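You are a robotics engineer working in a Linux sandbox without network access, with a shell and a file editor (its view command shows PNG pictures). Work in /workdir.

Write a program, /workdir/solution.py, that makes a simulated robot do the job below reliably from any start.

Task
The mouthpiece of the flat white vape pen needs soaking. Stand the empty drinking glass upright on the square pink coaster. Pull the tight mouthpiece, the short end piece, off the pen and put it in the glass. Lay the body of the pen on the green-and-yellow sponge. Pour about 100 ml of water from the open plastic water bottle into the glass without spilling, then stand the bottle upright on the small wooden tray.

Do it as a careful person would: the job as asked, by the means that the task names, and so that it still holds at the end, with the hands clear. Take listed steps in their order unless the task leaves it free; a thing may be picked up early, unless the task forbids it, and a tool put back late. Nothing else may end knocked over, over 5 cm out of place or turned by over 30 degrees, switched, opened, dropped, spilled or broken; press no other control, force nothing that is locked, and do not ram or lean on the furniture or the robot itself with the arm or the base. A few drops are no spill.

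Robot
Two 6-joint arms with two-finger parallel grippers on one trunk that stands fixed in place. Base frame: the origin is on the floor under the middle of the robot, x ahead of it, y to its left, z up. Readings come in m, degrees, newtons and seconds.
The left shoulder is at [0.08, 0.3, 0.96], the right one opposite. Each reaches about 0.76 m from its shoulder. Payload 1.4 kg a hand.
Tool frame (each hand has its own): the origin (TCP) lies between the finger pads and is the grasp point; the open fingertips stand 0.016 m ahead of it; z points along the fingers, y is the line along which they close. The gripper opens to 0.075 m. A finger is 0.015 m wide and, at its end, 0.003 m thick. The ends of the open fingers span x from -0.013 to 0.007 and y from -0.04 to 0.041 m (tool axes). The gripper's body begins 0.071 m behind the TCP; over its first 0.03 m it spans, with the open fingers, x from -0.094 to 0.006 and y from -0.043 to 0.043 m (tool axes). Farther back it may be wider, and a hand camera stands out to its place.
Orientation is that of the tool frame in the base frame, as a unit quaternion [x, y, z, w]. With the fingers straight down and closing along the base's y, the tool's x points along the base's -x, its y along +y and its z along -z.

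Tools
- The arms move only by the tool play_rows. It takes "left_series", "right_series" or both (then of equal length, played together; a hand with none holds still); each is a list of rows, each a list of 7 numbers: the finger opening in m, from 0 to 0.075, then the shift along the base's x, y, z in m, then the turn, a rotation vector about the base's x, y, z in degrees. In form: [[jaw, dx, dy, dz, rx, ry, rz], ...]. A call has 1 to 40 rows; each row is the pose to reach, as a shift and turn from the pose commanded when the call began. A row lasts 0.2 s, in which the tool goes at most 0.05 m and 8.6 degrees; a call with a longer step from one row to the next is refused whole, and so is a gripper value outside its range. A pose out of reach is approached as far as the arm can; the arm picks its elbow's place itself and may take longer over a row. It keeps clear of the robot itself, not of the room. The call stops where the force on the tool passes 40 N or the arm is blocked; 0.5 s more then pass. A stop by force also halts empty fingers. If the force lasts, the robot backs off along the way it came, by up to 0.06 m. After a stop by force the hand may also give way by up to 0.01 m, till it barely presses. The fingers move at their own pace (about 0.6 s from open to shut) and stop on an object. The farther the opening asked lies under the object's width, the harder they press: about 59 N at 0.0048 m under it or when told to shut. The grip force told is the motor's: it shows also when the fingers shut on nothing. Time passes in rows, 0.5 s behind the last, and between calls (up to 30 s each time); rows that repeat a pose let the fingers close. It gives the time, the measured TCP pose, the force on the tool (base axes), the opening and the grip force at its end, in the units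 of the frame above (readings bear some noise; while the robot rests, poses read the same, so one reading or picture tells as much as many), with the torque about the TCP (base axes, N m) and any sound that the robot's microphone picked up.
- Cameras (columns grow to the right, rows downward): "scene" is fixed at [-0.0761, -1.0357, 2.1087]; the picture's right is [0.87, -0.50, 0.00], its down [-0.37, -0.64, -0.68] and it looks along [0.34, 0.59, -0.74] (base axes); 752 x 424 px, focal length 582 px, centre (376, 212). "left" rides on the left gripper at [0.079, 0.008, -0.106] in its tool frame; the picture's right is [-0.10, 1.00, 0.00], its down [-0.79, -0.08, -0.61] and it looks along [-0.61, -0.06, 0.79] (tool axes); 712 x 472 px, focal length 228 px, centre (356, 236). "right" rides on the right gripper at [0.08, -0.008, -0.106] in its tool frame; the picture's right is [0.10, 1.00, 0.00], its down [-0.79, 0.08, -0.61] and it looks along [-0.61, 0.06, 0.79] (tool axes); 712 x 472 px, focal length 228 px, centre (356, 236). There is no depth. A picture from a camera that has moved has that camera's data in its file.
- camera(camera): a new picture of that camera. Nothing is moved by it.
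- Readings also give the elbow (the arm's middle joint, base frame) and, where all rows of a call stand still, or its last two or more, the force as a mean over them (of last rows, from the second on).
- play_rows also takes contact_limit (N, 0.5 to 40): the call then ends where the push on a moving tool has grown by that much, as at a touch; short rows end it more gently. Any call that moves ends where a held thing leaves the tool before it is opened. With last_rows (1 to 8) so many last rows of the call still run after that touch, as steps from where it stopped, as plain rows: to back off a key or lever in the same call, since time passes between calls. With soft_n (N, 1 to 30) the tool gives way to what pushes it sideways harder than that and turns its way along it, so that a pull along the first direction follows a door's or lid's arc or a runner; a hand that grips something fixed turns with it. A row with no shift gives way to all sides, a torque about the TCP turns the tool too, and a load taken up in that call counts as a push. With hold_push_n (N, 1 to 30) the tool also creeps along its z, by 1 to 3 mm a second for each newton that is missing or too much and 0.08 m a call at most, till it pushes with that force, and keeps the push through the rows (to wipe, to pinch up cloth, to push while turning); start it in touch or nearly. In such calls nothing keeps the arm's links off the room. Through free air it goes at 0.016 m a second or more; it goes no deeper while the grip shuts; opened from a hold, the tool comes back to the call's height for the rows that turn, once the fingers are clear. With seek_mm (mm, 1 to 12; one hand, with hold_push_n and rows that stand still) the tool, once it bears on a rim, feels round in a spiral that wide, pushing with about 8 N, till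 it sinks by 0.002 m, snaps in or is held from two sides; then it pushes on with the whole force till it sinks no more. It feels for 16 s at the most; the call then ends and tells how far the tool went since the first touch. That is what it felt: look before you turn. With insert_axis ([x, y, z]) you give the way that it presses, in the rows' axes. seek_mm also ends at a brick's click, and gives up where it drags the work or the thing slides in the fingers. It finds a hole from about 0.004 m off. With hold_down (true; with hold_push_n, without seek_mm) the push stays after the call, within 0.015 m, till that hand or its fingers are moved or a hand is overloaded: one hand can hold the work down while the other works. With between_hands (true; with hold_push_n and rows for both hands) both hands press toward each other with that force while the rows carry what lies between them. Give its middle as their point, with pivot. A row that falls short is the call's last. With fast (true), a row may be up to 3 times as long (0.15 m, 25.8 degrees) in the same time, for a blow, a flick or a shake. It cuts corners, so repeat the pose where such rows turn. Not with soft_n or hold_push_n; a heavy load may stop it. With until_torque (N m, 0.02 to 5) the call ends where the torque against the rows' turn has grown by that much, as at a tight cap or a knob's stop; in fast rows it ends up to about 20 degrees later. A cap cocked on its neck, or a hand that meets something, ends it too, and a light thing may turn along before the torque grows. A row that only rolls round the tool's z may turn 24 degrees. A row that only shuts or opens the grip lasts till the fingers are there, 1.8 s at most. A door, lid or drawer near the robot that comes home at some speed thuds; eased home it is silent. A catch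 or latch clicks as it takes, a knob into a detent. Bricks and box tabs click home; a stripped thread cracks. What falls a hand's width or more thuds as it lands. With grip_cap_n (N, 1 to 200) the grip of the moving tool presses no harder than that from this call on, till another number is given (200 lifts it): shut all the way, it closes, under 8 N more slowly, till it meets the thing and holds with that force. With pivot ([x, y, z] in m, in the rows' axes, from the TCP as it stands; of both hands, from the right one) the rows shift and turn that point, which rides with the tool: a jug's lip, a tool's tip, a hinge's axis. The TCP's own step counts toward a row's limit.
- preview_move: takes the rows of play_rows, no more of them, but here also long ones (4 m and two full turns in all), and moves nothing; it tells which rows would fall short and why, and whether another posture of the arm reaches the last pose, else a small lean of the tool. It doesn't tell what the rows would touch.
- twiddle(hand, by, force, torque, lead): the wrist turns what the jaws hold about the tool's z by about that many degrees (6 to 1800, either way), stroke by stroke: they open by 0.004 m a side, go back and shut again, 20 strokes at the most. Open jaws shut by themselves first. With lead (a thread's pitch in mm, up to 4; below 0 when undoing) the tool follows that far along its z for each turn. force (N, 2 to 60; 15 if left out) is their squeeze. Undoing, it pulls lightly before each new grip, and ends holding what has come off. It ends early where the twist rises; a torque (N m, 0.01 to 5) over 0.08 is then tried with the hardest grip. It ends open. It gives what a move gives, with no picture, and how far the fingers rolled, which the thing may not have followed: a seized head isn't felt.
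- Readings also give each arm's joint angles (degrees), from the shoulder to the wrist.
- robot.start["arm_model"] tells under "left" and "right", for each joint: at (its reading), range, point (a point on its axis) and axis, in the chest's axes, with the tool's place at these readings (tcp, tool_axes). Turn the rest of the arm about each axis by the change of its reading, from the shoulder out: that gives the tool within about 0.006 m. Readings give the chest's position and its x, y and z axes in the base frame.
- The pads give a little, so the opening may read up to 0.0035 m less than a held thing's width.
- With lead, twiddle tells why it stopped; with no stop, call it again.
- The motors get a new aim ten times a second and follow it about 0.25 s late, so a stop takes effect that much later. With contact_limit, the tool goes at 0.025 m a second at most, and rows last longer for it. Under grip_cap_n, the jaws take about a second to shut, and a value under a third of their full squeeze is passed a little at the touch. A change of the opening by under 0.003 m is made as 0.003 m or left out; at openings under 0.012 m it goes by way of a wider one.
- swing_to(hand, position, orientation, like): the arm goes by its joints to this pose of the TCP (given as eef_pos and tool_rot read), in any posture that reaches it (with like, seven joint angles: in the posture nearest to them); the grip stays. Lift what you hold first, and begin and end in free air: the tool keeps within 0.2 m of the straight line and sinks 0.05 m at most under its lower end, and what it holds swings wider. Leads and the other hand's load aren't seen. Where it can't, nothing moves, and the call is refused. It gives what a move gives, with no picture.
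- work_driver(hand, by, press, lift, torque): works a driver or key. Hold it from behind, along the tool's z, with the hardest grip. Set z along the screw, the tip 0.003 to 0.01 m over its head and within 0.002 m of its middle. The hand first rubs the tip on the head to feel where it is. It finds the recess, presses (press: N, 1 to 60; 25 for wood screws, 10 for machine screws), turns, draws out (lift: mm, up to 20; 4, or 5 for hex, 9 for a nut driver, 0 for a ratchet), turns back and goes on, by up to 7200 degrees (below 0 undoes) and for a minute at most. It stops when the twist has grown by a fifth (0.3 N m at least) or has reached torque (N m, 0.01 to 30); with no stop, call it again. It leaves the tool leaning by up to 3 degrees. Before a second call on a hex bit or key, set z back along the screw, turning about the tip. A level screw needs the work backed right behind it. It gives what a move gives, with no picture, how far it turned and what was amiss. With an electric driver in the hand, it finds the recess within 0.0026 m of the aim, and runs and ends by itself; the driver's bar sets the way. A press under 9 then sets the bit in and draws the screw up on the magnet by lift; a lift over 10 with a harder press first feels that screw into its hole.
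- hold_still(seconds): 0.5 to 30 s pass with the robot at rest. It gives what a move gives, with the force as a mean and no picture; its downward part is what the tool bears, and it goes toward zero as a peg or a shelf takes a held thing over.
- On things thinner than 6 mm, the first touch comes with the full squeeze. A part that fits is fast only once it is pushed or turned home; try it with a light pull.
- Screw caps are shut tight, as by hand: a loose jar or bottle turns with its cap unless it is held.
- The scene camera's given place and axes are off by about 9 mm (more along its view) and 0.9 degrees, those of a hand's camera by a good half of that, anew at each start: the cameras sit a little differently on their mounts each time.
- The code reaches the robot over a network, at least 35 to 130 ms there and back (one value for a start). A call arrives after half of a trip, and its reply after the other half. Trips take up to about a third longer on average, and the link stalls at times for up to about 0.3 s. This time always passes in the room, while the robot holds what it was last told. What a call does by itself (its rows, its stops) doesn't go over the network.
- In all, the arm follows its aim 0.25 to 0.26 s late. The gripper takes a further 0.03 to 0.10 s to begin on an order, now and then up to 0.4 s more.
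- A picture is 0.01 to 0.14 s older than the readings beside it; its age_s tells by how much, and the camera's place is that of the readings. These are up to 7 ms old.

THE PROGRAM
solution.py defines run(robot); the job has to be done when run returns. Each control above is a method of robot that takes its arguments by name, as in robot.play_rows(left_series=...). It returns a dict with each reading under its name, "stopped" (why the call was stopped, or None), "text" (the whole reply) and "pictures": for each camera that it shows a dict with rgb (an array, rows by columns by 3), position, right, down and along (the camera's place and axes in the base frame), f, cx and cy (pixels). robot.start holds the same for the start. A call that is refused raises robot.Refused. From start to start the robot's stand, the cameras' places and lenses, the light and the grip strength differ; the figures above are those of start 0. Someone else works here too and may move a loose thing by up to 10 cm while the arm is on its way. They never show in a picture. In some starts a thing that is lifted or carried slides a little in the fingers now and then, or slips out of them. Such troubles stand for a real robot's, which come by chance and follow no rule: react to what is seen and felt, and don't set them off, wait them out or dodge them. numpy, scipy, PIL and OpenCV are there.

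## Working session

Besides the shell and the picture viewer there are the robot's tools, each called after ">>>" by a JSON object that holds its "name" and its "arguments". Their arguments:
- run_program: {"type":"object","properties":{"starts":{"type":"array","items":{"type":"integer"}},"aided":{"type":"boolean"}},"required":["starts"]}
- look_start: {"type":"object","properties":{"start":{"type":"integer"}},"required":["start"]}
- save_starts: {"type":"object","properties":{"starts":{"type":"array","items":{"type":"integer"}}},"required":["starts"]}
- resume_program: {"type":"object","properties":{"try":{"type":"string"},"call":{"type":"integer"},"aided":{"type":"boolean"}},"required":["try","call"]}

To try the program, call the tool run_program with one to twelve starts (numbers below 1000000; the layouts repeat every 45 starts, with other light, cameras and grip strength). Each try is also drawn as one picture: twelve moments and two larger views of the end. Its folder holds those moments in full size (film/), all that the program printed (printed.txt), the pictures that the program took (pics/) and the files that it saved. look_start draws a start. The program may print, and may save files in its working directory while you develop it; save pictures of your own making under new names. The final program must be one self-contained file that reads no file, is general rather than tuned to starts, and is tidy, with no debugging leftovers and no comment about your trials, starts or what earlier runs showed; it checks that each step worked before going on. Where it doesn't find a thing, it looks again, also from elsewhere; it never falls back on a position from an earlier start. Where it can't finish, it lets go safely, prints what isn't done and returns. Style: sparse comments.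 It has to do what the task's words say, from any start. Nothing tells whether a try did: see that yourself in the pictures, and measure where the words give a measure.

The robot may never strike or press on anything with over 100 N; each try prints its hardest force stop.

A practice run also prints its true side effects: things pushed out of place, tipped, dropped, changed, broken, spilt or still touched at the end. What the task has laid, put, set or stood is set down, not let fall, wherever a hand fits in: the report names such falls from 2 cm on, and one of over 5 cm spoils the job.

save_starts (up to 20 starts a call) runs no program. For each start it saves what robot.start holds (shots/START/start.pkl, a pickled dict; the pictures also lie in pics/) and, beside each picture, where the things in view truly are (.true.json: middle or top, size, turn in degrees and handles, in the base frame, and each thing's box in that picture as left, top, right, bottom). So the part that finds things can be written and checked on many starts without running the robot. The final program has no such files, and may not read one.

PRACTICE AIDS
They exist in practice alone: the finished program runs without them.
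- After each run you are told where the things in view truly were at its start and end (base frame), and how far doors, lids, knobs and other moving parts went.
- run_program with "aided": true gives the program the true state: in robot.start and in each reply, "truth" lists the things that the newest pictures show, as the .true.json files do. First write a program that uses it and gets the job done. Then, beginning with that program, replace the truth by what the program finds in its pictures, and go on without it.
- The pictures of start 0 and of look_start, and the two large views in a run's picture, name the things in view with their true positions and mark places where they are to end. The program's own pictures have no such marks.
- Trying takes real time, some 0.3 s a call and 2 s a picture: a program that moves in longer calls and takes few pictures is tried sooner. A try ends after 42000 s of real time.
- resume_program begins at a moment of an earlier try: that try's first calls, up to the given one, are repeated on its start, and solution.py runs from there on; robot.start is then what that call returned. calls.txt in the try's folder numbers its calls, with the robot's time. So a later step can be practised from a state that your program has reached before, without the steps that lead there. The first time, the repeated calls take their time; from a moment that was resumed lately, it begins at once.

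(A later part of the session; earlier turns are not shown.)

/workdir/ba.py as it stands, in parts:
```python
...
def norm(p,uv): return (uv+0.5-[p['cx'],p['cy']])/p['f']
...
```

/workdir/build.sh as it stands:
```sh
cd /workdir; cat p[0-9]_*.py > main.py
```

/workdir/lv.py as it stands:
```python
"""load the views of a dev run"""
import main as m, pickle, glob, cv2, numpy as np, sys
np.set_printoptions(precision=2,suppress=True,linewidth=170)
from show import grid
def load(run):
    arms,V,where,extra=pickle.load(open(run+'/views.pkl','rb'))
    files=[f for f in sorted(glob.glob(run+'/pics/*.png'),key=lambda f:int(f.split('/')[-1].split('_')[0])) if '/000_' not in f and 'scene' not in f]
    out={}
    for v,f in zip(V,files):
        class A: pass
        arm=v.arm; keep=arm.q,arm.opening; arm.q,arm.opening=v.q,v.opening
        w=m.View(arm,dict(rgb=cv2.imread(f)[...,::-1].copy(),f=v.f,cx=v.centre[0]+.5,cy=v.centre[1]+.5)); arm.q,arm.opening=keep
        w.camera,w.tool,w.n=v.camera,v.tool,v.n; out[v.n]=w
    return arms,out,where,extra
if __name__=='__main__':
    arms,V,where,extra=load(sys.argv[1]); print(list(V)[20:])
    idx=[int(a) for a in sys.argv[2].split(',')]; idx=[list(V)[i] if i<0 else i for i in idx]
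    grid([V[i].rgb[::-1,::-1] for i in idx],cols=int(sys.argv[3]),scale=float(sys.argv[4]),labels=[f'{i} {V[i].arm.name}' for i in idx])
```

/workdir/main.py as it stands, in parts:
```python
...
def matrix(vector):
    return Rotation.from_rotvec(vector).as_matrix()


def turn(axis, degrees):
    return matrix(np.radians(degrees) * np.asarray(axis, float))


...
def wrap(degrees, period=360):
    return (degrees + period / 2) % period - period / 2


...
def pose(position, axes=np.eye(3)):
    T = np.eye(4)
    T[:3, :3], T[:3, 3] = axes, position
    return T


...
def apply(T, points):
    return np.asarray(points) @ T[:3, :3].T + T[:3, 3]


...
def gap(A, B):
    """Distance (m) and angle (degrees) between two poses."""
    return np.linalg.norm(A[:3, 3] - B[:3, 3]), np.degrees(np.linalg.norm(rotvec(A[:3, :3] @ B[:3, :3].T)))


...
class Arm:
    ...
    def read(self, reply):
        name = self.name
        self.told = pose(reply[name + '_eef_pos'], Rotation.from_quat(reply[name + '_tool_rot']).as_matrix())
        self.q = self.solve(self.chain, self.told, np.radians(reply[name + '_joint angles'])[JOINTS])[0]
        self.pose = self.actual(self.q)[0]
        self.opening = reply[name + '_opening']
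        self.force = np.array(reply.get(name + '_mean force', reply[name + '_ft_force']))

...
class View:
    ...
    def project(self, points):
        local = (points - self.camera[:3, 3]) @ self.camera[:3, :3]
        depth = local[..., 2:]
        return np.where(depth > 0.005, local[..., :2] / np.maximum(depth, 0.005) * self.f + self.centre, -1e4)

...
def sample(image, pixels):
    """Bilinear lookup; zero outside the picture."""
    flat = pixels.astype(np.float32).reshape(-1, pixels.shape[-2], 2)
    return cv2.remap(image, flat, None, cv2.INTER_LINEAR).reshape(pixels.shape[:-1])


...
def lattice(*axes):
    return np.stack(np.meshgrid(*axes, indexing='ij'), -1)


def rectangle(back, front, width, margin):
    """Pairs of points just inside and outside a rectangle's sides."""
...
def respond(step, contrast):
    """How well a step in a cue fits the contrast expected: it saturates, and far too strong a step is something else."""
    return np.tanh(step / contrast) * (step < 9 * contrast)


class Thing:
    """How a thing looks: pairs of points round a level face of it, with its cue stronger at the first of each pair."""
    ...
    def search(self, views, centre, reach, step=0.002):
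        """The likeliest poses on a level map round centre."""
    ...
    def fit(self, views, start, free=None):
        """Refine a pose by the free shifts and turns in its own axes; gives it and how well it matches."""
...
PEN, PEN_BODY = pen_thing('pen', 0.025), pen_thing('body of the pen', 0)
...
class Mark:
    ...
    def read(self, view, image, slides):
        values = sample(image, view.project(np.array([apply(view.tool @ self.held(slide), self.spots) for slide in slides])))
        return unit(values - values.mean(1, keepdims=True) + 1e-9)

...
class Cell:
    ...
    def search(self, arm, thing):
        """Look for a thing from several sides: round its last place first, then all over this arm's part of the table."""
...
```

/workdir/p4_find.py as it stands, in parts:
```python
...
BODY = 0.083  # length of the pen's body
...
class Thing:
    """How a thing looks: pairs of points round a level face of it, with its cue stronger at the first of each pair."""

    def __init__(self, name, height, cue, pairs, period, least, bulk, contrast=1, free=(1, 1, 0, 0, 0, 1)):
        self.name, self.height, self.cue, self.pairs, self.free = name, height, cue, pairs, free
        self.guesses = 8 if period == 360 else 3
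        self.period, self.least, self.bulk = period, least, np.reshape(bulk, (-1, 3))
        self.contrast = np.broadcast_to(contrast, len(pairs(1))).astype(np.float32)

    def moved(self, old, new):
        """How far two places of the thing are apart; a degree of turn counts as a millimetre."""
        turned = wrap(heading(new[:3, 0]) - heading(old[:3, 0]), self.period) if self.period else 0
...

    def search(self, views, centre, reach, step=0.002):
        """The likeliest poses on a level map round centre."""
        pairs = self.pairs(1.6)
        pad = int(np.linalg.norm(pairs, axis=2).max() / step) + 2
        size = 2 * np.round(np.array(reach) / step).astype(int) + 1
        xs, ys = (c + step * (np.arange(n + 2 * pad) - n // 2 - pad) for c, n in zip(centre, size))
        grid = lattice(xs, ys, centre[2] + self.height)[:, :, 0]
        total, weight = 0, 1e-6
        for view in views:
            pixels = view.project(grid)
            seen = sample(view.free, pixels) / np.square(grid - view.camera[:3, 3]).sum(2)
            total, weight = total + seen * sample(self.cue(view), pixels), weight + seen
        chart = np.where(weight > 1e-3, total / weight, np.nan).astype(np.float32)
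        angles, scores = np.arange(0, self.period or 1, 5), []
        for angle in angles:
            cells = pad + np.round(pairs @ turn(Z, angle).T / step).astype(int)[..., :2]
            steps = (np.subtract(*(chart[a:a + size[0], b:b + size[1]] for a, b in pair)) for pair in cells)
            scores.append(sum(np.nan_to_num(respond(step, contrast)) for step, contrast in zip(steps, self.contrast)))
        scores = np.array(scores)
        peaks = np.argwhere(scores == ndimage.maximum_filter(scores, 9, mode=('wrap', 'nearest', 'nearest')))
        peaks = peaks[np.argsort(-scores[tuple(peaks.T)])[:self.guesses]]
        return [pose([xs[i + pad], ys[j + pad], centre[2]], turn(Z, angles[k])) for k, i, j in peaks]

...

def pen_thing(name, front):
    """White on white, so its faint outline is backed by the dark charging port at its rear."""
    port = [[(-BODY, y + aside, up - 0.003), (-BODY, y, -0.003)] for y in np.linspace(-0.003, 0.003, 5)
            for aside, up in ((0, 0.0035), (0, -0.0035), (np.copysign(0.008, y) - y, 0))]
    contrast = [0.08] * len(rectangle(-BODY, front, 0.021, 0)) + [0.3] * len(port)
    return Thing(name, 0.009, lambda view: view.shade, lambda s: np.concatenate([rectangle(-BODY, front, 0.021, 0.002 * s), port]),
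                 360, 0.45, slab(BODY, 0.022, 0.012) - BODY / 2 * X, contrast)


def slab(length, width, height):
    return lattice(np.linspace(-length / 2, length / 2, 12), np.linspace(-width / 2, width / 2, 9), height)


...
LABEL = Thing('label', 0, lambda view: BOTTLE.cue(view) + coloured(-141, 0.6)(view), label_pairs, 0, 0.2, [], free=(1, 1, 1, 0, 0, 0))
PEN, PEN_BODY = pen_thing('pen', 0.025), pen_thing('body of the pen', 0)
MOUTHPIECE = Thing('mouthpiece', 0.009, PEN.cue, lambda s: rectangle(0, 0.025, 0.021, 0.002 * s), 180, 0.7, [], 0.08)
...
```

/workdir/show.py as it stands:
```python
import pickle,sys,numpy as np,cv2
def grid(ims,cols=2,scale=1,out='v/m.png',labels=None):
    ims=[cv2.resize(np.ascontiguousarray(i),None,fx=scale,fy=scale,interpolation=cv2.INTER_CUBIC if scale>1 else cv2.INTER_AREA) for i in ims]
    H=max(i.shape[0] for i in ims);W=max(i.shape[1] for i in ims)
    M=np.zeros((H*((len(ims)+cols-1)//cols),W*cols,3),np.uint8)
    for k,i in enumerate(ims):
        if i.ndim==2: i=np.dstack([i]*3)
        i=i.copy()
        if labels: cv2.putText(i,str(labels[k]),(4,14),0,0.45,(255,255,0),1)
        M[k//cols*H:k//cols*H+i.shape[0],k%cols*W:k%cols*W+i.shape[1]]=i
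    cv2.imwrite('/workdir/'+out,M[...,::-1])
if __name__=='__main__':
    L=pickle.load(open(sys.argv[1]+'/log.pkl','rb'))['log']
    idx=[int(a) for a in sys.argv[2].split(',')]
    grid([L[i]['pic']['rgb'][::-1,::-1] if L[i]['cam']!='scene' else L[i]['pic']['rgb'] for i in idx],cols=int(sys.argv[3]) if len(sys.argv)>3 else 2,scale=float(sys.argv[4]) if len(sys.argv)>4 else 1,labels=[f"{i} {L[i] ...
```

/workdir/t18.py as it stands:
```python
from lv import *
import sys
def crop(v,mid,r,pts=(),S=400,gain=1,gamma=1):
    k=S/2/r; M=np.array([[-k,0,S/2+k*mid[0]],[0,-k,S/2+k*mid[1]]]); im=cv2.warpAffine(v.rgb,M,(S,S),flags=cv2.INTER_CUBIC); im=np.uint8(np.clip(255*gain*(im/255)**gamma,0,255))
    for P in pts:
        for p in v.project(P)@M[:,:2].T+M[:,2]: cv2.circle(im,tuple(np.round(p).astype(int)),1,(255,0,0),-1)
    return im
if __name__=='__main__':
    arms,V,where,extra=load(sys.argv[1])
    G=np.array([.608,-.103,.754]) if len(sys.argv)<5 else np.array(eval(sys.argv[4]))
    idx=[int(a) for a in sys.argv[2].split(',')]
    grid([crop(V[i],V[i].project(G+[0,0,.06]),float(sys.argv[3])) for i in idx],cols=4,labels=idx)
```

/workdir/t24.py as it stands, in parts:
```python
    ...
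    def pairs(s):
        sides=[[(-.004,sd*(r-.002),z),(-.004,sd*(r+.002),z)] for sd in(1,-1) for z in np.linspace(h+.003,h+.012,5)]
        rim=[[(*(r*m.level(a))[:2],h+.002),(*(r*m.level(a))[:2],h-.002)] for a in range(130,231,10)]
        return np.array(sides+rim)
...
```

```bash
cd /workdir && sed -n 1,9p runs/020_start19/log.txt | cut -c1-200; tail -32 runs/020_start19/log.txt | cut -c1-150
```

```text
[3] move l 1 [ 359.  299. 1019.] off [-0.8 -0.8 -0.6] 0.2 F [-3.  0. -4.] o75.0 
[3] move r 1 [ 360. -300. 1021.] off [ 0.1 -0.4  0.9] 0.5 F [ 0.  0. -2.] o75.0 
[6] move l 1 [ 481.  420. 1020.] off [ 0.6  0.1 -0.3] 0.2 F [-4. -2. -1.] o75.0 
[6] move r 1 [ 480.   -1. 1040.] off [-0.2 -1.4  0.4] 0.4 F [-4. -6. -3.] o75.0 
[9] move l 1 [ 319.  379. 1060.] off [-0.9 -0.9  0.1] 0.2 F [2. 1. 2.] o75.0 
[9] move r 1 [ 379.    0. 1020.] off [-1.3  0.1  0.3] 0.4 F [3. 3. 2.] o75.0 
[12] move l 1 [402. 302. 959.] off [ 2.1  1.7 -1.4] 0.2 F [-7.  1. -2.] o75.0 
[12] move r 1 [ 439. -137. 1020.] off [-0.7  3.2 -0.4] 0.3 F [-1.  1. -2.] o75.0 
[15] move l 1 [ 518.  279. 1058.] off [-2.2 -0.8 -1.5] 0.7 F [ 2. -1.  1.] o75.0 
[48] move r 1 [568. -87. 854.] off [-0.5 -1.8 -1. ] 0.5 F [-10.  -5.  -3.] o5.2 
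[49] slide 1 q0.94 [-0.5  0.2] -0.6
[50] move r 1 [586. -63. 854.] off [-3.   1.5 -2. ] 0.5 F [-9. -5. -4.] o5.2 
[51] slide 1 q0.93 [-0.6  0.6] 0.5
[52] find coaster 1 (613 -99 750 h-3) [0.53, 0.53, 0.27, 0.25]
[52] glance coaster 6 [613. -99. 750.]
[53] move r 1 [596. -63. 846.] off [1.3 1.3 4.1] 0.4 F [-9. -4. -3.] o5.2 
[54] move r 1 [594. -63. 840.] off [-0.4  0.9 -2.1] 0.3 F [-1. -0. -1.] o5.2 
[55] move r 1 [594. -65. 840.] off [-0.2 -0.4 -1.8] 0.3 F [ 6.  2. -3.] o5.2 
[56] move r 1 [592. -64. 838.] off [-1.9 -0.1 -3.5] 0.5 F [ 4.  2. -3.] o5.2 
[57] move r 1 [594. -64. 834.] off [-0.2  0.4  2. ] 0.3 F [ 0.  1. -0.] o5.2 
[58] move r 1 [593. -62. 832.] off [-1.6  2.7  4.8] 0.3 F [-2. -2.  4.] o5.2 
[59] move r 1 [592. -61. 832.] off [-0.9  0.2 -0.1] 0.2 F [ 0. -0.  3.] o5.2 
[60] grip r (0.03,) o30.2 [592. -62. 830.] F [-2. -1.  2.]
[61] move r 2 [530. -79. 933.] off [ 1.2 -0.1 -1.2] 0.3 F [ 2. -0. -0.] o30.2 
[62] find glass 1 (605 -96 752 h0) [0.62, 0.14, 0.09, 0.03]
[62] glance glass 6 [605. -96. 752.]
[63] grip l (0.04,) o40.0 [421. 243. 996.] F [-2. -0. -1.]
[64] move l 2 [507. 282. 907.] off [1.5 0.1 1. ] 0.3 F [2. 0. 0.] o40.0 
[66] move l 2 [498. 228. 904.] off [-1.6  0.2 -2.6] 0.4 F [-4.  2. -2.] o40.0 
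[68] move l 2 [481. 256. 944.] off [-0.5 -0.9 -0.3] 0.3 F [-3. -1. -4.] o40.0 
[69] find pen 3 (619 402 750 h-91) [0.61, 0.59, 0.56, 0.48]
[70] move l 2 [568. 418. 905.] off [ 0.4 -2.  -1.4] 0.3 F [-10.  -3.  -2.] o40.0 
[72] move l 2 [578. 367. 907.] off [0.8 0.2 1.1] 0.2 F [-6.  0. -3.] o40.0 
[74] move l 2 [547. 388. 938.] off [-4.3 -1.3 -5.5] 1.4 F [ 0. -1. -3.] o40.0 
[75] find pen 3 (499 261 750 h171) [0.53, 0.43, 0.39, 0.36]
[76] move l 2 [456. 292. 907.] off [ 1.9 -0.4  0.8] 0.6 F [4. 1. 1.] o40.0 
[78] move l 2 [449. 239. 906.] off [-0.6  1.1 -0.2] 0.3 F [-0.  1. -0.] o40.0 
[80] move l 2 [431. 267. 945.] off [-0.2  0.4  0.7] 0.1 F [ 3. -1. -0.] o40.0 
[81] find pen 3 (492 237 750 h-168) [0.59, 0.51, 0.47, 0.45]
[82] move r 2 [ 332. -262. 1019.] off [ 2.1 -2.  -1.5] 0.1 F [2. 2. 1.] o30.2 
[83] move l 2 [ 329.  258. 1021.] off [-0.8 -1.7  0.1] 0.3 F [ 1.  1. -1.] o40.0 
```

```bash
cd /workdir && grep -h "find pen 20" runs/0[12]*/log.txt | cut -c1-90 | tail -32 | awk '{$1="";$2="";$3="";$4="";printf "%s;",$0} END{print ""}'; cat > t36.py <<'E'
from t18 import *
arms,V,where,extra=load('runs/020_start19')
P=np.array([.47,.278,.756]);ims=[];lab=[]
for i,v in V.items():
    if v.arm.name=='left' and m.sample(v.free,v.project(P[None]))[0]>0:
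        d=np.linalg.norm(v.camera[:3,3]-P); ims.append(crop(v,v.project(P),.09*v.f/d,S=280)); lab.append(i)
grid(ims[:20],cols=5,labels=lab[:20])
E
python t36.py && echo ok
```

```text
    (497 265 749 h-21) [0.71, 0.68, 0.55, 0.21];    (496 265 750 h-22) [0.69, 0.66, 0.55, 0.37];    (546 215 747 h-23) [0.81, 0.72, 0.63, 0.35];    (543 265 750 h-22) [0.71, 0.6, 0.52, 0.48];    (446 215 750 h-22) [0.83, 0.66, 0.2, 0.19];    (546 215 749 h-22) [0.73, 0.69, 0.5, 0.36];    (497 318 746 h-22) [0.86, 0.56, 0.23, 0.21];    (544 216 749 h-23) [0.78, 0.72, 0.53, 0.49];    (544 265 749 h-22) [0.78, 0.63, 0.42, 0.33];    (545 215 750 h-22) [0.67, 0.63, 0.44, 0.43];    (441 207 750 h176) [0.46, 0.28, 0.27, 0.27];    (546 215 751 h-23) [0.62, 0.5, 0.3, 0.29];    (546 264 749 h-22) [0.67, 0.52, 0.37, 0.27];    (496 317 747 h-22) [0.7, 0.26, 0.25, 0.25];    (544 265 749 h-22) [0.72, 0.3, 0.22, 0.22];    (547 214 748 h-23) [0.69, 0.64, 0.55, 0.3];    (548 214 746 h-23) [0.71, 0.65, 0.53, 0.26];    (497 318 748 h-22) [0.7, 0.54, 0.27, 0.25];    (545 265 749 h-22) [0.72, 0.51, 0.29, 0.23];    (546 215 748 h-22) [0.73, 0.29, 0.27, 0.26];    (497 316 748 h-22) [0.75, 0.57, 0.33, 0.27];    (496 316 747 h-22) [0.68, 0.53, 0.27, 0.27];    (496 316 751 h-22) [0.72, 0.57, 0.25, 0.24];    (546 215 747 h-23) [0.74, 0.65, 0.4, 0.3];    (497 315 751 h-22) [0.75, 0.56, 0.25, 0.24];    (495 266 751 h-22) [0.57, 0.31, 0.28, 0.26];    (544 217 751 h-23) [0.66, 0.5, 0.3, 0.25];    (545 265 749 h-23) [0.66, 0.48, 0.36, 0.32];    (495 315 752 h-23) [0.68, 0.56, 0.3, 0.29];    None [0.3, 0.27, 0.26, 0.22];    (546 214 749 h-23) [0.68, 0.65, 0.53, 0.31];    (545 265 750 h-22) [0.7, 0.49, 0.25, 0.25];
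ok
```

View /workdir/v/m.png

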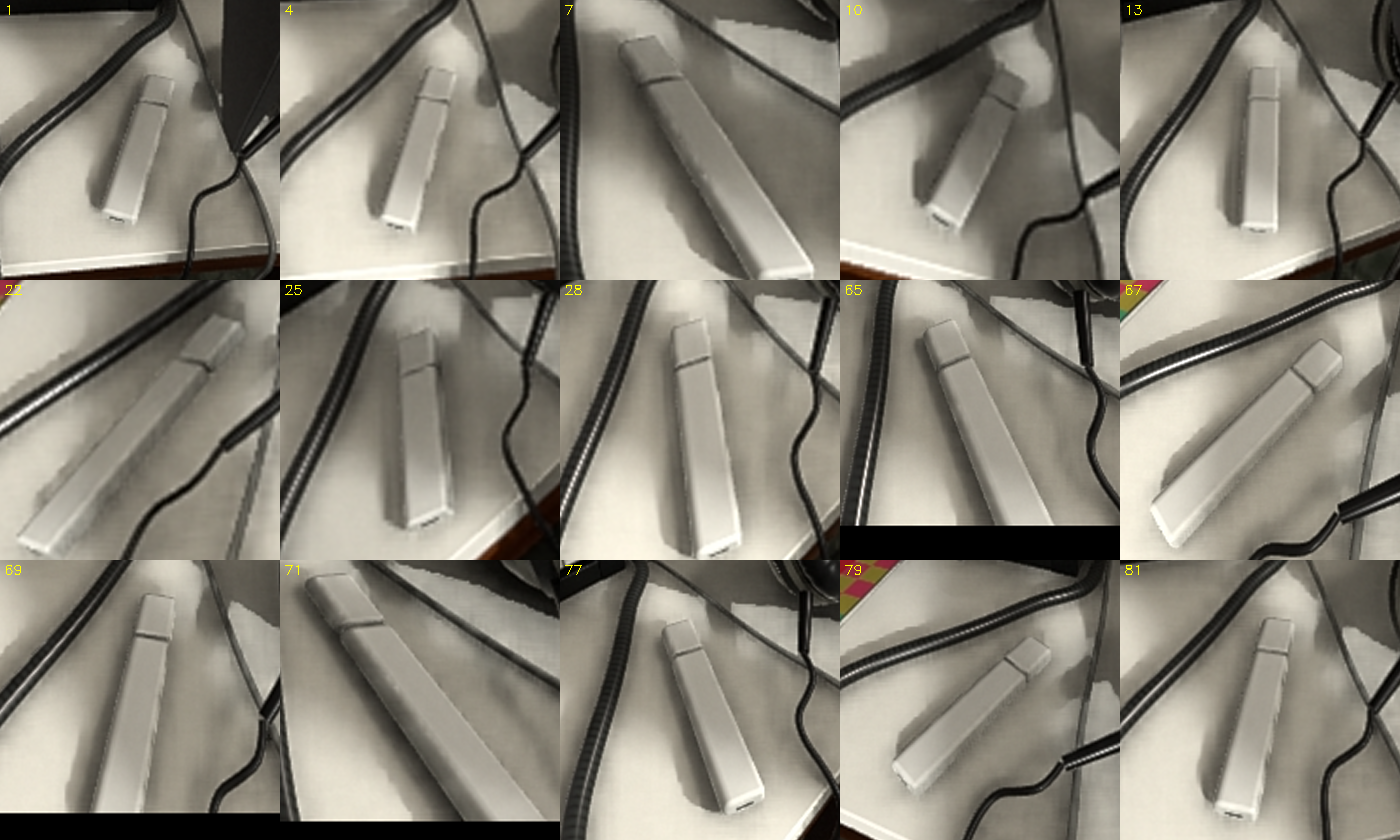

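```bash
cd /workdir && cat > mkpen.py <<'E'
"""collect left-hand views that may show the pen, from all runs"""
from lv import *
import re,os
OFF={0:(.05,-.05),1:(.05,0),2:(0,.05),3:(0,0)}
os.makedirs('pen',exist_ok=True)
for run in sorted(glob.glob('runs/0[12]*_*')):
    out='pen/'+run[5:]+'.pkl'
    if os.path.exists(out) or run<'runs/012': continue
    try: arms,V,where,extra=load(run); L=open(run+'/log.txt').read()
    except Exception as e: continue
    if len(V)<20 or 'table' not in extra: continue
    g=re.search(r'find coaster 20 \((\d+) (-?\d+)',L)
    if not g: continue
    off=np.round((np.array([int(g.group(1)),int(g.group(2))])/1000-[.61,-.1])/.05)*.05
    truth=m.pose([.497+off[0],.266+off[1],extra['table']],m.turn(m.Z,-22))
    vs=list(V.values()); ns=[int(x) for x in re.findall(r'\[(\d+)\] find pen 1 ',L)]
    tri=[[v.n for v in vs if v.n<=int(x)][-3:] for x in re.findall(r'\[(\d+)\] find pen 3 ',L)]
    keep={v.n:v for v in vs[:20]+[V[n] for n in ns+sum(tri,[])]}
    for v in keep.values(): v.side=v.arm.name; v.arm=None; v.shade=v.shade.astype(np.float16); del v.tint,v.rgb
    pickle.dump((truth,keep,[v.n for v in vs[:20]],ns,tri),open(out,'wb'))
E
python mkpen.py; ls pen | wc -l; du -sh pen; cat > t37.py <<'E'
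from lv import *
def sets():
    for f in sorted(glob.glob('pen/*.pkl')):
        truth,V,sv,ns,tri=pickle.load(open(f,'rb'))
        for v in V.values(): v.shade=v.shade.astype(np.float32)
        yield f[4:-4],truth,V,sv,ns,tri
if __name__=='__main__':
    for name,truth,V,sv,ns,tri in sets():
        T,q=m.PEN.fit([V[n] for n in sv],truth); print(name,'%.2f'%q,(1000*(T-truth)[:2,3]).round(),['%.2f'%m.PEN.fit([V[n]],T)[1] for n in ns],['%.2f'%m.PEN.fit([V[n] for n in t],T)[1] for t in tri])
E
python t37.py
```

```text
30
698M	pen
013_start3 0.59 [-1. -1.] ['0.75', '0.78'] []
014_start3 0.57 [-1. -0.] ['0.79', '0.81'] []
015_start0 0.71 [-0. -0.] ['0.93', '0.93'] []
015_start1 0.71 [-3. -1.] ['0.87', '0.85', '0.80', '0.86', '0.88'] ['0.73', '0.79']
015_start11 0.70 [-1. -2.] ['0.88', '0.86', '0.84', '0.82', '0.83'] ['0.85', '0.85', '0.83', '0.85', '0.86']
015_start12 0.66 [-1. -2.] ['0.91', '0.90', '0.92', '0.93', '0.92', '0.92'] ['0.74', '0.69']
015_start2 0.70 [-0.  2.] [] []
015_start4 0.77 [-2. -1.] ['0.96', '0.93'] []
015_start5 0.76 [-2. -1.] ['0.83', '0.90', '0.79', '0.89', '0.80', '0.84', '0.78', '0.90', '0.79'] ['0.85', '0.76', '0.84', '0.85', '0.80']
015_start8 0.58 [-2. -1.] [] []
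016_start11 0.70 [-2. -2.] ['0.84', '0.82'] ['0.78']
016_start12 0.62 [-1. -2.] ['0.92', '0.93'] []
016_start13 0.67 [-2. -1.] ['0.84', '0.83'] []
016_start2 0.69 [-1.  1.] ['0.98', '0.97'] []
016_start5 0.72 [-3. -1.] ['0.84', '0.83'] []
016_start8 0.69 [ 0. -1.] ['0.92', '0.91'] []
017_start8 0.71 [ 1. -1.] [] []
018_start5 0.75 [-3. -1.] ['0.84', '0.81'] []
018_start8 0.74 [-1. -1.] [] ['0.83', '0.73']
019_start14 0.75 [ 0. -0.] ['0.97', '0.97'] []
019_start2 0.69 [-1. -1.] ['0.97', '0.97'] []
019_start6 0.72 [-1.  0.] ['0.99', '0.94'] []
019_start8 0.74 [-1. -1.] [] []
020_start15 0.57 [-2. -0.] ['0.80', '0.82'] []
020_start16 0.65 [-4. -1.] ['0.93', '0.89'] []
020_start17 0.66 [-2. -1.] ['0.84', '0.84'] []
020_start18 0.68 [-2. -1.] ['0.97', '0.97'] []
020_start19 0.57 [-1. -0.] [] ['0.56', '0.83', '0.61']
020_start8 0.68 [-1. -1.] ['0.94', '0.91'] []
020_start9 0.71 [-3. -1.] ['0.89', '0.85'] []
```

```bash
cd /workdir && cat > t38.py <<'E'
from t37 import *
def chart(views,T,cue,h=.011,step=.001):
    g=m.apply(T,m.lattice(np.arange(-.11,.05,step),np.arange(-.04,.04,step),h)[:,:,0]); tot,w=0,1e-6
    for v in views:
        px=v.project(g); s=m.sample(v.free,px)/np.square(g-v.camera[:3,3]).sum(2); tot,w=tot+s*m.sample(cue(v),px),w+s
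    return tot/w
ims=[];lab=[]
for name,truth,V,sv,ns,tri in sets():
    if name not in('013_start3','015_start8','016_start11','016_start2','018_start5','019_start14','020_start15','020_start16','020_start19','015_start4'): continue
    vs=[V[n] for n in sv]; T,q=m.PEN.fit(vs,truth)
    a=chart(vs,T,lambda v:v.shade); b=chart(vs,T,m.thin_lines)
    im=np.hstack([np.clip(a*200+200,0,255),np.clip(255-b*600,0,255)]); ims.append(cv2.resize(np.uint8(np.dstack([im]*3)),None,fx=1.75,fy=1.75)); lab.append(name)
grid(ims,cols=5,labels=lab)
E
python t38.py && echo ok
```

```text
ok
```

View /workdir/v/m.png

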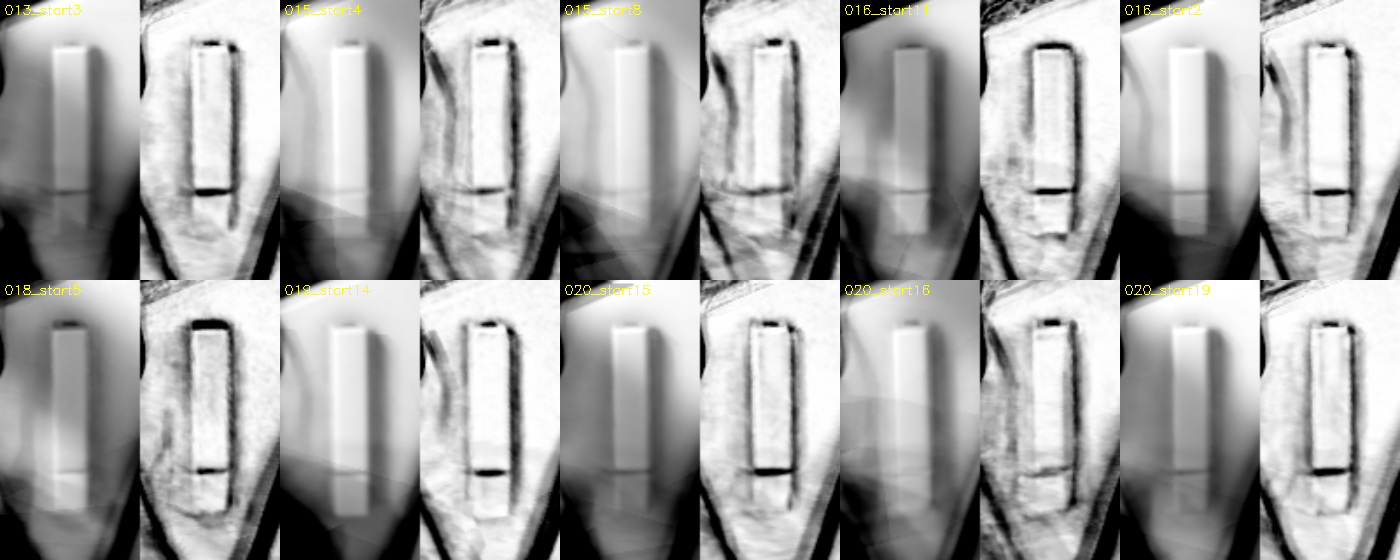

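```bash
cd /workdir && cat > t39.py <<'E'
from t37 import *
import time
B=m.BODY
def pen(cue,seamc,n=7,h=.009,mar=.002,oc=.08):
    port=[[(-B,y+a,up+.006-h),(-B,y,.006-h)] for y in np.linspace(-.003,.003,5) for a,up in((0,.0035),(0,-.0035),(np.copysign(.008,y)-y,0))]
    seam=[[(x,y,.012-h),(0,y,.012-h)] for y in np.linspace(-.008,.008,n) for x in(-.004,.004)]
    con=[oc]*len(m.rectangle(-B,.025,.021,0))+[.3]*len(port)+[seamc]*len(seam)
    t=m.Thing('pen',h,cue,lambda s:np.concatenate([m.rectangle(-B,.025,.021,mar*s),port,seam]),360,.45,[],con); t.guesses=14; return t
def hp(v):
    if not hasattr(v,'hp'): v.hp=v.shade-cv2.medianBlur(v.shade,5)*0-cv2.GaussianBlur(v.shade,(0,0),8)
    return v.hp
def tl(v):
    if not hasattr(v,'tl'): v.tl=-cv2.morphologyEx(v.shade,cv2.MORPH_BLACKHAT,np.ones((9,9),np.uint8))
    return v.tl
old=m.PEN; old.guesses=14
VAR={'old':old,'seam':pen(lambda v:v.shade,.1,h=.011),'tl':pen(tl,.1,h=.011,oc=.06)}
def judge(t,views,centre,reach,truth):
    G=t.search(views,centre,reach); F=[t.fit(views,g) for g in G]
    good=[m.gap(T,truth)[0]<.008 and m.gap(T,truth)[1]<8 for T,q in F]
    return '%2s %.2f %.2f'%(good.index(True) if any(good) else '--',max([q for (T,q),g in zip(F,good) if g]+[0]),max([q for (T,q),g in zip(F,good) if not g]+[0]))
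if __name__=='__main__':
  for name,truth,V,sv,ns,tri in sets():
    if name not in('014_start3','015_start8','016_start12','020_start15','020_start19','015_start11','016_start2'): continue
    z=truth[2,3]
    print(name,'survey',' | '.join(judge(t,[V[n] for n in sv],[.58,0,z],[.25,.55],truth) for t in VAR.values()),flush=True)
    for tr in tri[:3]: print('            triple',' | '.join(judge(t,[V[n] for n in tr],[.55,.25,z],[.18,.18],truth) for t in VAR.values()))
    for n in ns[:2]: print('            single',' | '.join(judge(t,[V[n]],truth[:3,3],[.12,.12],truth) for t in VAR.values()))
E
time python t39.py
```

```text
014_start3 survey -- 0.00 0.32 | 12 0.57 0.32 |  0 0.52 0.36
            single  3 0.79 0.74 |  9 0.69 0.58 |  2 0.62 0.58
            single  0 0.81 0.66 |  0 0.63 0.53 |  7 0.52 0.60
015_start11 survey  5 0.70 0.46 |  0 0.60 0.45 |  0 0.50 0.45
            triple  0 0.85 0.57 |  0 0.61 0.57 |  0 0.57 0.41
            triple  0 0.85 0.56 |  0 0.63 0.57 |  0 0.58 0.39
            triple  0 0.83 0.57 |  0 0.65 0.57 |  0 0.59 0.38
            single  2 0.88 0.61 |  2 0.60 0.56 | 10 0.57 0.63
            single  0 0.79 0.61 |  2 0.55 0.60 | 12 0.56 0.62
015_start8 survey  1 0.59 0.44 | -- 0.00 0.43 | -- 0.00 0.28
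016_start12 survey  0 0.62 0.50 |  0 0.47 0.39 |  1 0.32 0.30
            single  1 0.92 0.75 |  1 0.48 0.54 | -- 0.00 0.59
            single -- 0.00 0.73 |  2 0.63 0.55 | -- 0.00 0.64
016_start2 survey  0 0.70 0.56 |  0 0.65 0.44 |  0 0.54 0.39
            single  0 0.98 0.74 |  0 0.66 0.54 | 11 0.32 0.46
            single  0 0.97 0.75 |  3 0.52 0.56 |  7 0.35 0.72
020_start15 survey  5 0.57 0.46 |  2 0.58 0.39 |  0 0.56 0.40
            single  3 0.80 0.75 | -- 0.00 0.55 | 13 0.56 0.59
            single  2 0.82 0.57 | 13 0.46 0.61 | -- 0.00 0.62
020_start19 survey -- 0.00 0.30 | -- 0.00 0.38 |  0 0.49 0.39
            triple  2 0.56 0.61 |  1 0.52 0.53 |  3 0.40 0.50
            triple -- 0.00 0.54 |  5 0.86 0.59 | -- 0.00 0.41
            triple -- 0.00 0.53 |  1 0.62 0.55 |  0 0.60 0.51
real	1m1.856s
user	1m1.437s
sys	0m1.033s
```

```bash
cd /workdir && cat > t40.py <<'E'
from t39 import *
from scipy import ndimage
def charts(views,centre,reach,cues,h=.011,step=.002,pad=50):
    size=2*np.round(np.array(reach)/step).astype(int)+1
    xs,ys=(c+step*(np.arange(n+2*pad)-n//2-pad) for c,n in zip(centre,size))
    g=m.lattice(xs,ys,centre[2]+h)[:,:,0]; tot=[0]*len(cues); w=1e-6
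    for v in views:
        px=v.project(g); s=m.sample(v.free,px)/np.square(g-v.camera[:3,3]).sum(2); w=w+s
        tot=[t+s*m.sample(c(v),px) for t,c in zip(tot,cues)]
    return [np.where(w>1e-3,t/w,0).astype(np.float32) for t in tot],xs,ys,size
def scoremap(chart,pairs,con,size,pad=50,step=.002):
    out=[]
    for a in np.arange(0,360,5):
        cells=pad+np.round(pairs@m.turn(m.Z,a).T/step).astype(int)[...,:2]
        out.append(sum(m.respond(np.subtract(*(chart[a:a+size[0],b:b+size[1]] for a,b in p)),con) for p in cells))
    return np.array(out)/len(pairs)
def rank(S,xs,ys,truth,pad=50):
    pk=np.argwhere(S==ndimage.maximum_filter(S,9,mode=('wrap','nearest','nearest'))); pk=pk[np.argsort(-S[tuple(pk.T)])[:99]]
    for r,(k,i,j) in enumerate(pk):
        if abs(m.wrap(5*k+22))<7 and np.hypot(xs[i+pad]-truth[0,3],ys[j+pad]-truth[1,3])<.009: return r
    return 99
rect=m.rectangle(-B,.025,.021,.003); seam=np.array([[(x,y,0),(0,y,0)] for y in np.linspace(-.008,.008,5) for x in(-.005,.005)])
out=m.rectangle(-B,.025,.021,.004); line=np.stack([out[:,0],m.rectangle(-B,.025,.021,.0015)[:,1]],1)
def test(views,centre,reach,truth):
    (a,b),xs,ys,size=charts(views,centre,reach,[lambda v:v.shade,tl])
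    c=-cv2.morphologyEx(a,cv2.MORPH_BLACKHAT,np.ones((5,5),np.uint8))
    R=[];
    sa=scoremap(a,rect,.08,size); sb=scoremap(b,line,.06,size); sc=scoremap(c,line,.04,size); ss=scoremap(b,seam,.06,size); s2=scoremap(c,seam,.04,size)
    return [rank(S,xs,ys,truth) for S in(sa,sb,sc,sb+.3*ss,sc+.3*s2,sa+sb+.5*ss,sa+sc+.5*s2,sb+sc+.5*s2,sb+sc+s2)]
A={'survey':[],'triple':[],'single':[]}
for name,truth,V,sv,ns,tri in sets():
    z=truth[2,3]
    A['survey'].append(test([V[n] for n in sv],[.58,0,z],[.25,.55],truth))
    for tr in tri[:3]: A['triple'].append(test([V[n] for n in tr],[.55,.25,z],[.18,.18],truth))
    for n in ns[:1]: A['single'].append(test([V[n]],truth[:3,3],[.12,.12],truth))
for k,a in A.items():
    print(k,len(a))
    for col in np.array(a).T: print('   ',np.sort(col)[::-1][:12])
E
time python t40.py
```

```text
survey 30
    [99 47 42 29 17 12  9  5  3  1  1  1]
    [95 89 85 82 72 63 61 59 56 56 53 21]
    [99 99 99 99 99 99 99 99 99 76 64 33]
    [18 17 16 14 13 12 11 10  9  9  8  1]
    [99 99 99 99 80 80 23 18 15 11  6  6]
    [3 2 0 0 0 0 0 0 0 0 0 0]
    [1 1 0 0 0 0 0 0 0 0 0 0]
    [31 22 21 13  8  7  7  5  4  3  2  2]
    [97 96 25  9  8  8  8  6  6  4  4  3]
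triple 16
    [98 78 33 10  9  7  7  6  5  3  3  3]
    [99 19 15  8  8  7  6  6  6  5  3  2]
    [99 21 21 14  8  2  2  1  1  1  1  1]
    [99  5  1  0  0  0  0  0  0  0  0  0]
    [95 11  5  1  1  0  0  0  0  0  0  0]
    [83  2  0  0  0  0  0  0  0  0  0  0]
    [30  3  2  0  0  0  0  0  0  0  0  0]
    [99  8  7  0  0  0  0  0  0  0  0  0]
    [45  9  6  1  1  0  0  0  0  0  0  0]
single 24
    [99 99 99 99 99 99 99 99 22 19  8  7]
    [32 29 27 23 23 18 17 16 12 11 10  8]
    [99 99 99 18  8  5  5  4  3  2  2  1]
    [99 66 55 53 49 37 34 31 30 30 24 24]
    [99 52 45 28 17 15 12  7  6  5  3  3]
    [14 13 11  8  7  5  5  4  3  2  2  2]
    [8 6 6 3 2 2 2 2 1 1 0 0]
    [17 12 10 10  8  8  8  7  6  6  5  5]
    [99 91 88 74 71 59 42 41 38 34 33 33]
real	2m49.558s
user	2m45.:00s
sys	0m4.660s
```

```bash
cd /workdir && python - <<'E'
def sub(f,a,b):
    s=open(f).read(); assert s.count(a)==1,(f,a,s.count(a)); open(f,'w').write(s.replace(a,b))
s=open('p4_find.py').read()
i=s.index('def pen_thing'); j=s.index('def slab')
s=s[:i]+'''class Pen(Thing):
    """White on white, so its faint outline is backed by the dark charging port at its rear and by the mouthpiece's seam."""
    guesses = 12

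    def __init__(self, name, front):
        port = [[(-BODY, y + aside, up - 0.003), (-BODY, y, -0.003)] for y in np.linspace(-0.003, 0.003, 5)
                for aside, up in ((0, 0.0035), (0, -0.0035), (np.copysign(0.008, y) - y, 0))]
        self.front = front
        super().__init__(name, 0.009, lambda view: view.shade, lambda scale: np.concatenate([self.outline(0.002 * scale), port]),
                         360, 0.45, slab(BODY, 0.022, 0.012) - BODY / 2 * X, [0.08] * len(self.outline(0)) + [0.3] * len(port))

    def outline(self, margin):
        return rectangle(-BODY, self.front, 0.021, margin)

    def patterns(self, chart):
        lines = -cv2.morphologyEx(np.nan_to_num(chart), cv2.MORPH_BLACKHAT, np.ones((5, 5), np.uint8))
        seam = [[(x, y, 0), (0, y, 0)] for x in (-0.005, 0.005) for y in np.linspace(-0.008, 0.008, 7 if self.front else 0)]
        edges = list(np.stack([self.outline(0.004)[:, 0], self.outline(0.0015)[:, 1]], 1)) + seam
        return [(chart, pair, 0.08) for pair in self.outline(0.003)] + [(lines, np.array(pair), 0.04) for pair in edges]

    def fit(self, views, start, free=None):
        place, quality = super().fit(views, start, free)
        top = apply(place, lattice(np.arange(-8, 9), np.arange(-7, 8, 2), 11.5)[:, :, 0] / 1000)
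        profiles = [sample(view.shade, view.project(top)).mean(1) for view in views if sample(view.free, view.project(top)).all()]
        if self.front and profiles:
            grooves = [(np.minimum(profile[:-8], profile[8:]) - profile[4:-4]).max() for profile in profiles]
            quality *= 0.6 + 0.4 * np.tanh(max(np.percentile(grooves, 70), 0) / 0.08)
        return place, quality


'''+s[j:]
open('p4_find.py','w').write(s)
sub('p4_find.py',"pen_thing('pen', 0.025), pen_thing('body of the pen', 0)","Pen('pen', 0.025), Pen('body of the pen', 0)")
sub('p4_find.py','''        self.guesses = 8 if period == 360 else 3
''','')
sub('p4_find.py','''stronger at the first of each pair."""
''','''stronger at the first of each pair."""
    guesses = 3
''')
sub('p4_find.py','''    def search(self, views, centre, reach, step=0.002):
        """The likeliest poses on a level map round centre."""
        pairs = self.pairs(1.6)
        pad = int(np.linalg.norm(pairs, axis=2).max() / step) + 2
''','''    def patterns(self, chart):
        """What a rough search looks for: a map, a pair of points on it, and the contrast between them."""
        return zip(itertools.repeat(chart), self.pairs(1.6), self.contrast)

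    def search(self, views, centre, reach, step=0.002):
        """The likeliest poses on a level map round centre."""
        pad = int(np.linalg.norm(self.pairs(2), axis=2).max() / step) + 2
''')
sub('p4_find.py','''        chart = np.where(weight > 1e-3, total / weight, np.nan).astype(np.float32)
        angles, scores = np.arange(0, self.period or 1, 5), []
        for angle in angles:
            cells = pad + np.round(pairs @ turn(Z, angle).T / step).astype(int)[..., :2]
            steps = (np.subtract(*(chart[a:a + size[0], b:b + size[1]] for a, b in pair)) for pair in cells)
            scores.append(sum(np.nan_to_num(respond(step, contrast)) for step, contrast in zip(steps, self.contrast)))
        scores = np.array(scores)
''','''        angles = np.arange(0, self.period or 1, 5)
        turns, scores = matrix(np.outer(np.radians(angles), Z)), np.zeros((len(angles), *size), np.float32)
        for chart, pair, contrast in self.patterns(np.where(weight > 1e-3, total / weight, np.nan).astype(np.float32)):
            for score, R in zip(scores, turns):
                ends = [chart[a:a + size[0], b:b + size[1]] for a, b, _ in pad + np.round(pair @ R.T / step).astype(int)]
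                score += np.nan_to_num(respond(ends[0] - ends[1], contrast))
''')
E
sh build.sh; cat > t41.py <<'E'
from t37 import *
def judge(t,views,centre,reach,truth):
    G=t.search(views,centre,reach); F=[t.fit(views,g) for g in G]
    good=[m.gap(T,truth)[0]<.009 and m.gap(T,truth)[1]<8 for T,q in F]
    return '%s %.2f %.2f'%(good.index(True) if any(good) else '--',max([q for (T,q),g in zip(F,good) if g]+[0]),max([q for (T,q),g in zip(F,good) if not g]+[0]))
for name,truth,V,sv,ns,tri in sets():
    z=truth[2,3]; t=m.PEN
    print(name,judge(t,[V[n] for n in sv],[.58,0,z],[.25,.55],truth),'T',[judge(t,[V[n] for n in tr],[.55,.25,z],[.18,.18],truth) for tr in tri[:3]],'S',[judge(t,[V[n]],truth[:3,3],[.12,.12],truth) for n in ns[:2]],flush=True)
E
time python t41.py | tr -d "'"
```

```text
013_start3 0 0.59 0.39 T [] S [0 0.75 0.49, 0 0.77 0.49]
014_start3 0 0.57 0.38 T [] S [1 0.75 0.51, 0 0.76 0.50]
015_start0 0 0.69 0.44 T [] S [1 0.56 0.47, 5 0.56 0.43]
015_start1 0 0.70 0.32 T [0 0.73 0.49, 0 0.78 0.50] S [1 0.57 0.56, 2 0.51 0.46]
015_start11 0 0.70 0.41 T [0 0.85 0.47, 0 0.84 0.47, 0 0.82 0.46] S [1 0.56 0.36, 0 0.52 0.62]
015_start12 0 0.66 0.43 T [2 0.73 0.47, 4 0.68 0.47] S [0 0.55 0.46, 5 0.59 0.57]
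015_start2 0 0.70 0.40 T [] S []
015_start4 0 0.74 0.47 T [] S [0 0.57 0.42, 3 0.56 0.54]
015_start5 0 0.75 0.35 T [0 0.85 0.46, 0 0.75 0.53, 0 0.83 0.48] S [7 0.52 0.50, 1 0.56 0.45]
015_start8 0 0.56 0.40 T [] S []
016_start11 0 0.70 0.41 T [0 0.76 0.48] S [1 0.44 0.57, 0 0.49 0.51]
016_start12 0 0.62 0.39 T [] S [1 0.55 0.46, -- 0.00 0.55]
016_start13 0 0.66 0.33 T [] S [2 0.52 0.64, -- 0.00 0.40]
016_start2 0 0.70 0.41 T [] S [0 0.61 0.40, 1 0.58 0.52]
016_start5 0 0.71 0.34 T [] S [1 0.59 0.58, 0 0.53 0.55]
016_start8 0 0.69 0.45 T [] S [0 0.68 0.48, 5 0.57 0.41]
017_start8 0 0.70 0.44 T [] S []
018_start5 0 0.72 0.34 T [] S [4 0.51 0.56, 9 0.50 0.64]
018_start8 0 0.72 0.47 T [0 0.83 0.50, 0 0.73 0.48] S []
019_start14 0 0.75 0.41 T [] S [1 0.61 0.38, 0 0.58 0.39]
019_start2 0 0.68 0.38 T [] S [0 0.65 0.41, 2 0.57 0.40]
019_start6 0 0.72 0.42 T [] S [0 0.74 0.47, 0 0.56 0.44]
019_start8 0 0.73 0.48 T [] S []
020_start15 0 0.57 0.41 T [] S [0 0.69 0.43, 0 0.61 0.32]
020_start16 0 0.65 0.42 T [] S [0 0.72 0.49, 4 0.56 0.40]
020_start17 0 0.59 0.32 T [] S [1 0.51 0.35, 1 0.50 0.37]
020_start18 0 0.68 0.39 T [] S [1 0.58 0.39, 7 0.58 0.48]
020_start19 1 0.56 0.39 T [1 0.56 0.49, -- 0.00 0.38, 0 0.58 0.45] S []
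020_start8 0 0.67 0.46 T [] S [0 0.57 0.48, 2 0.61 0.49]
020_start9 0 0.71 0.34 T [] S [2 0.57 0.50, -- 0.00 0.48]
real	1m43.711s
user	1m43.082s
sys	0m1.369s
```

```bash
cd /workdir && cat > t42.py <<'E'
from t37 import *
from t18 import crop
ims=[];lab=[]
for name,truth,V,sv,ns,tri in sets():
    if name not in('016_start13','018_start5','020_start9','016_start11','020_start15'): continue
    for n in ns[:2]:
        v=V[n]; v.rgb=np.uint8(np.dstack([np.clip(np.exp(v.shade)*190,0,255)]*3)); T,q=m.PEN.fit([v],truth)
        P=m.apply(T,[(x,y,.0115) for x in(-.083,0,.025) for y in(-.0105,.0105)]); c=m.apply(T,[-.02,0,.01])
        ims.append(crop(v,v.project(c),.06*v.f/np.linalg.norm(c-v.camera[:3,3]),[P],S=280)); lab.append(f'{name} {q:.2f}')
grid(ims,cols=5,labels=lab)
E
python t42.py && echo ok
```

```text
ok
```

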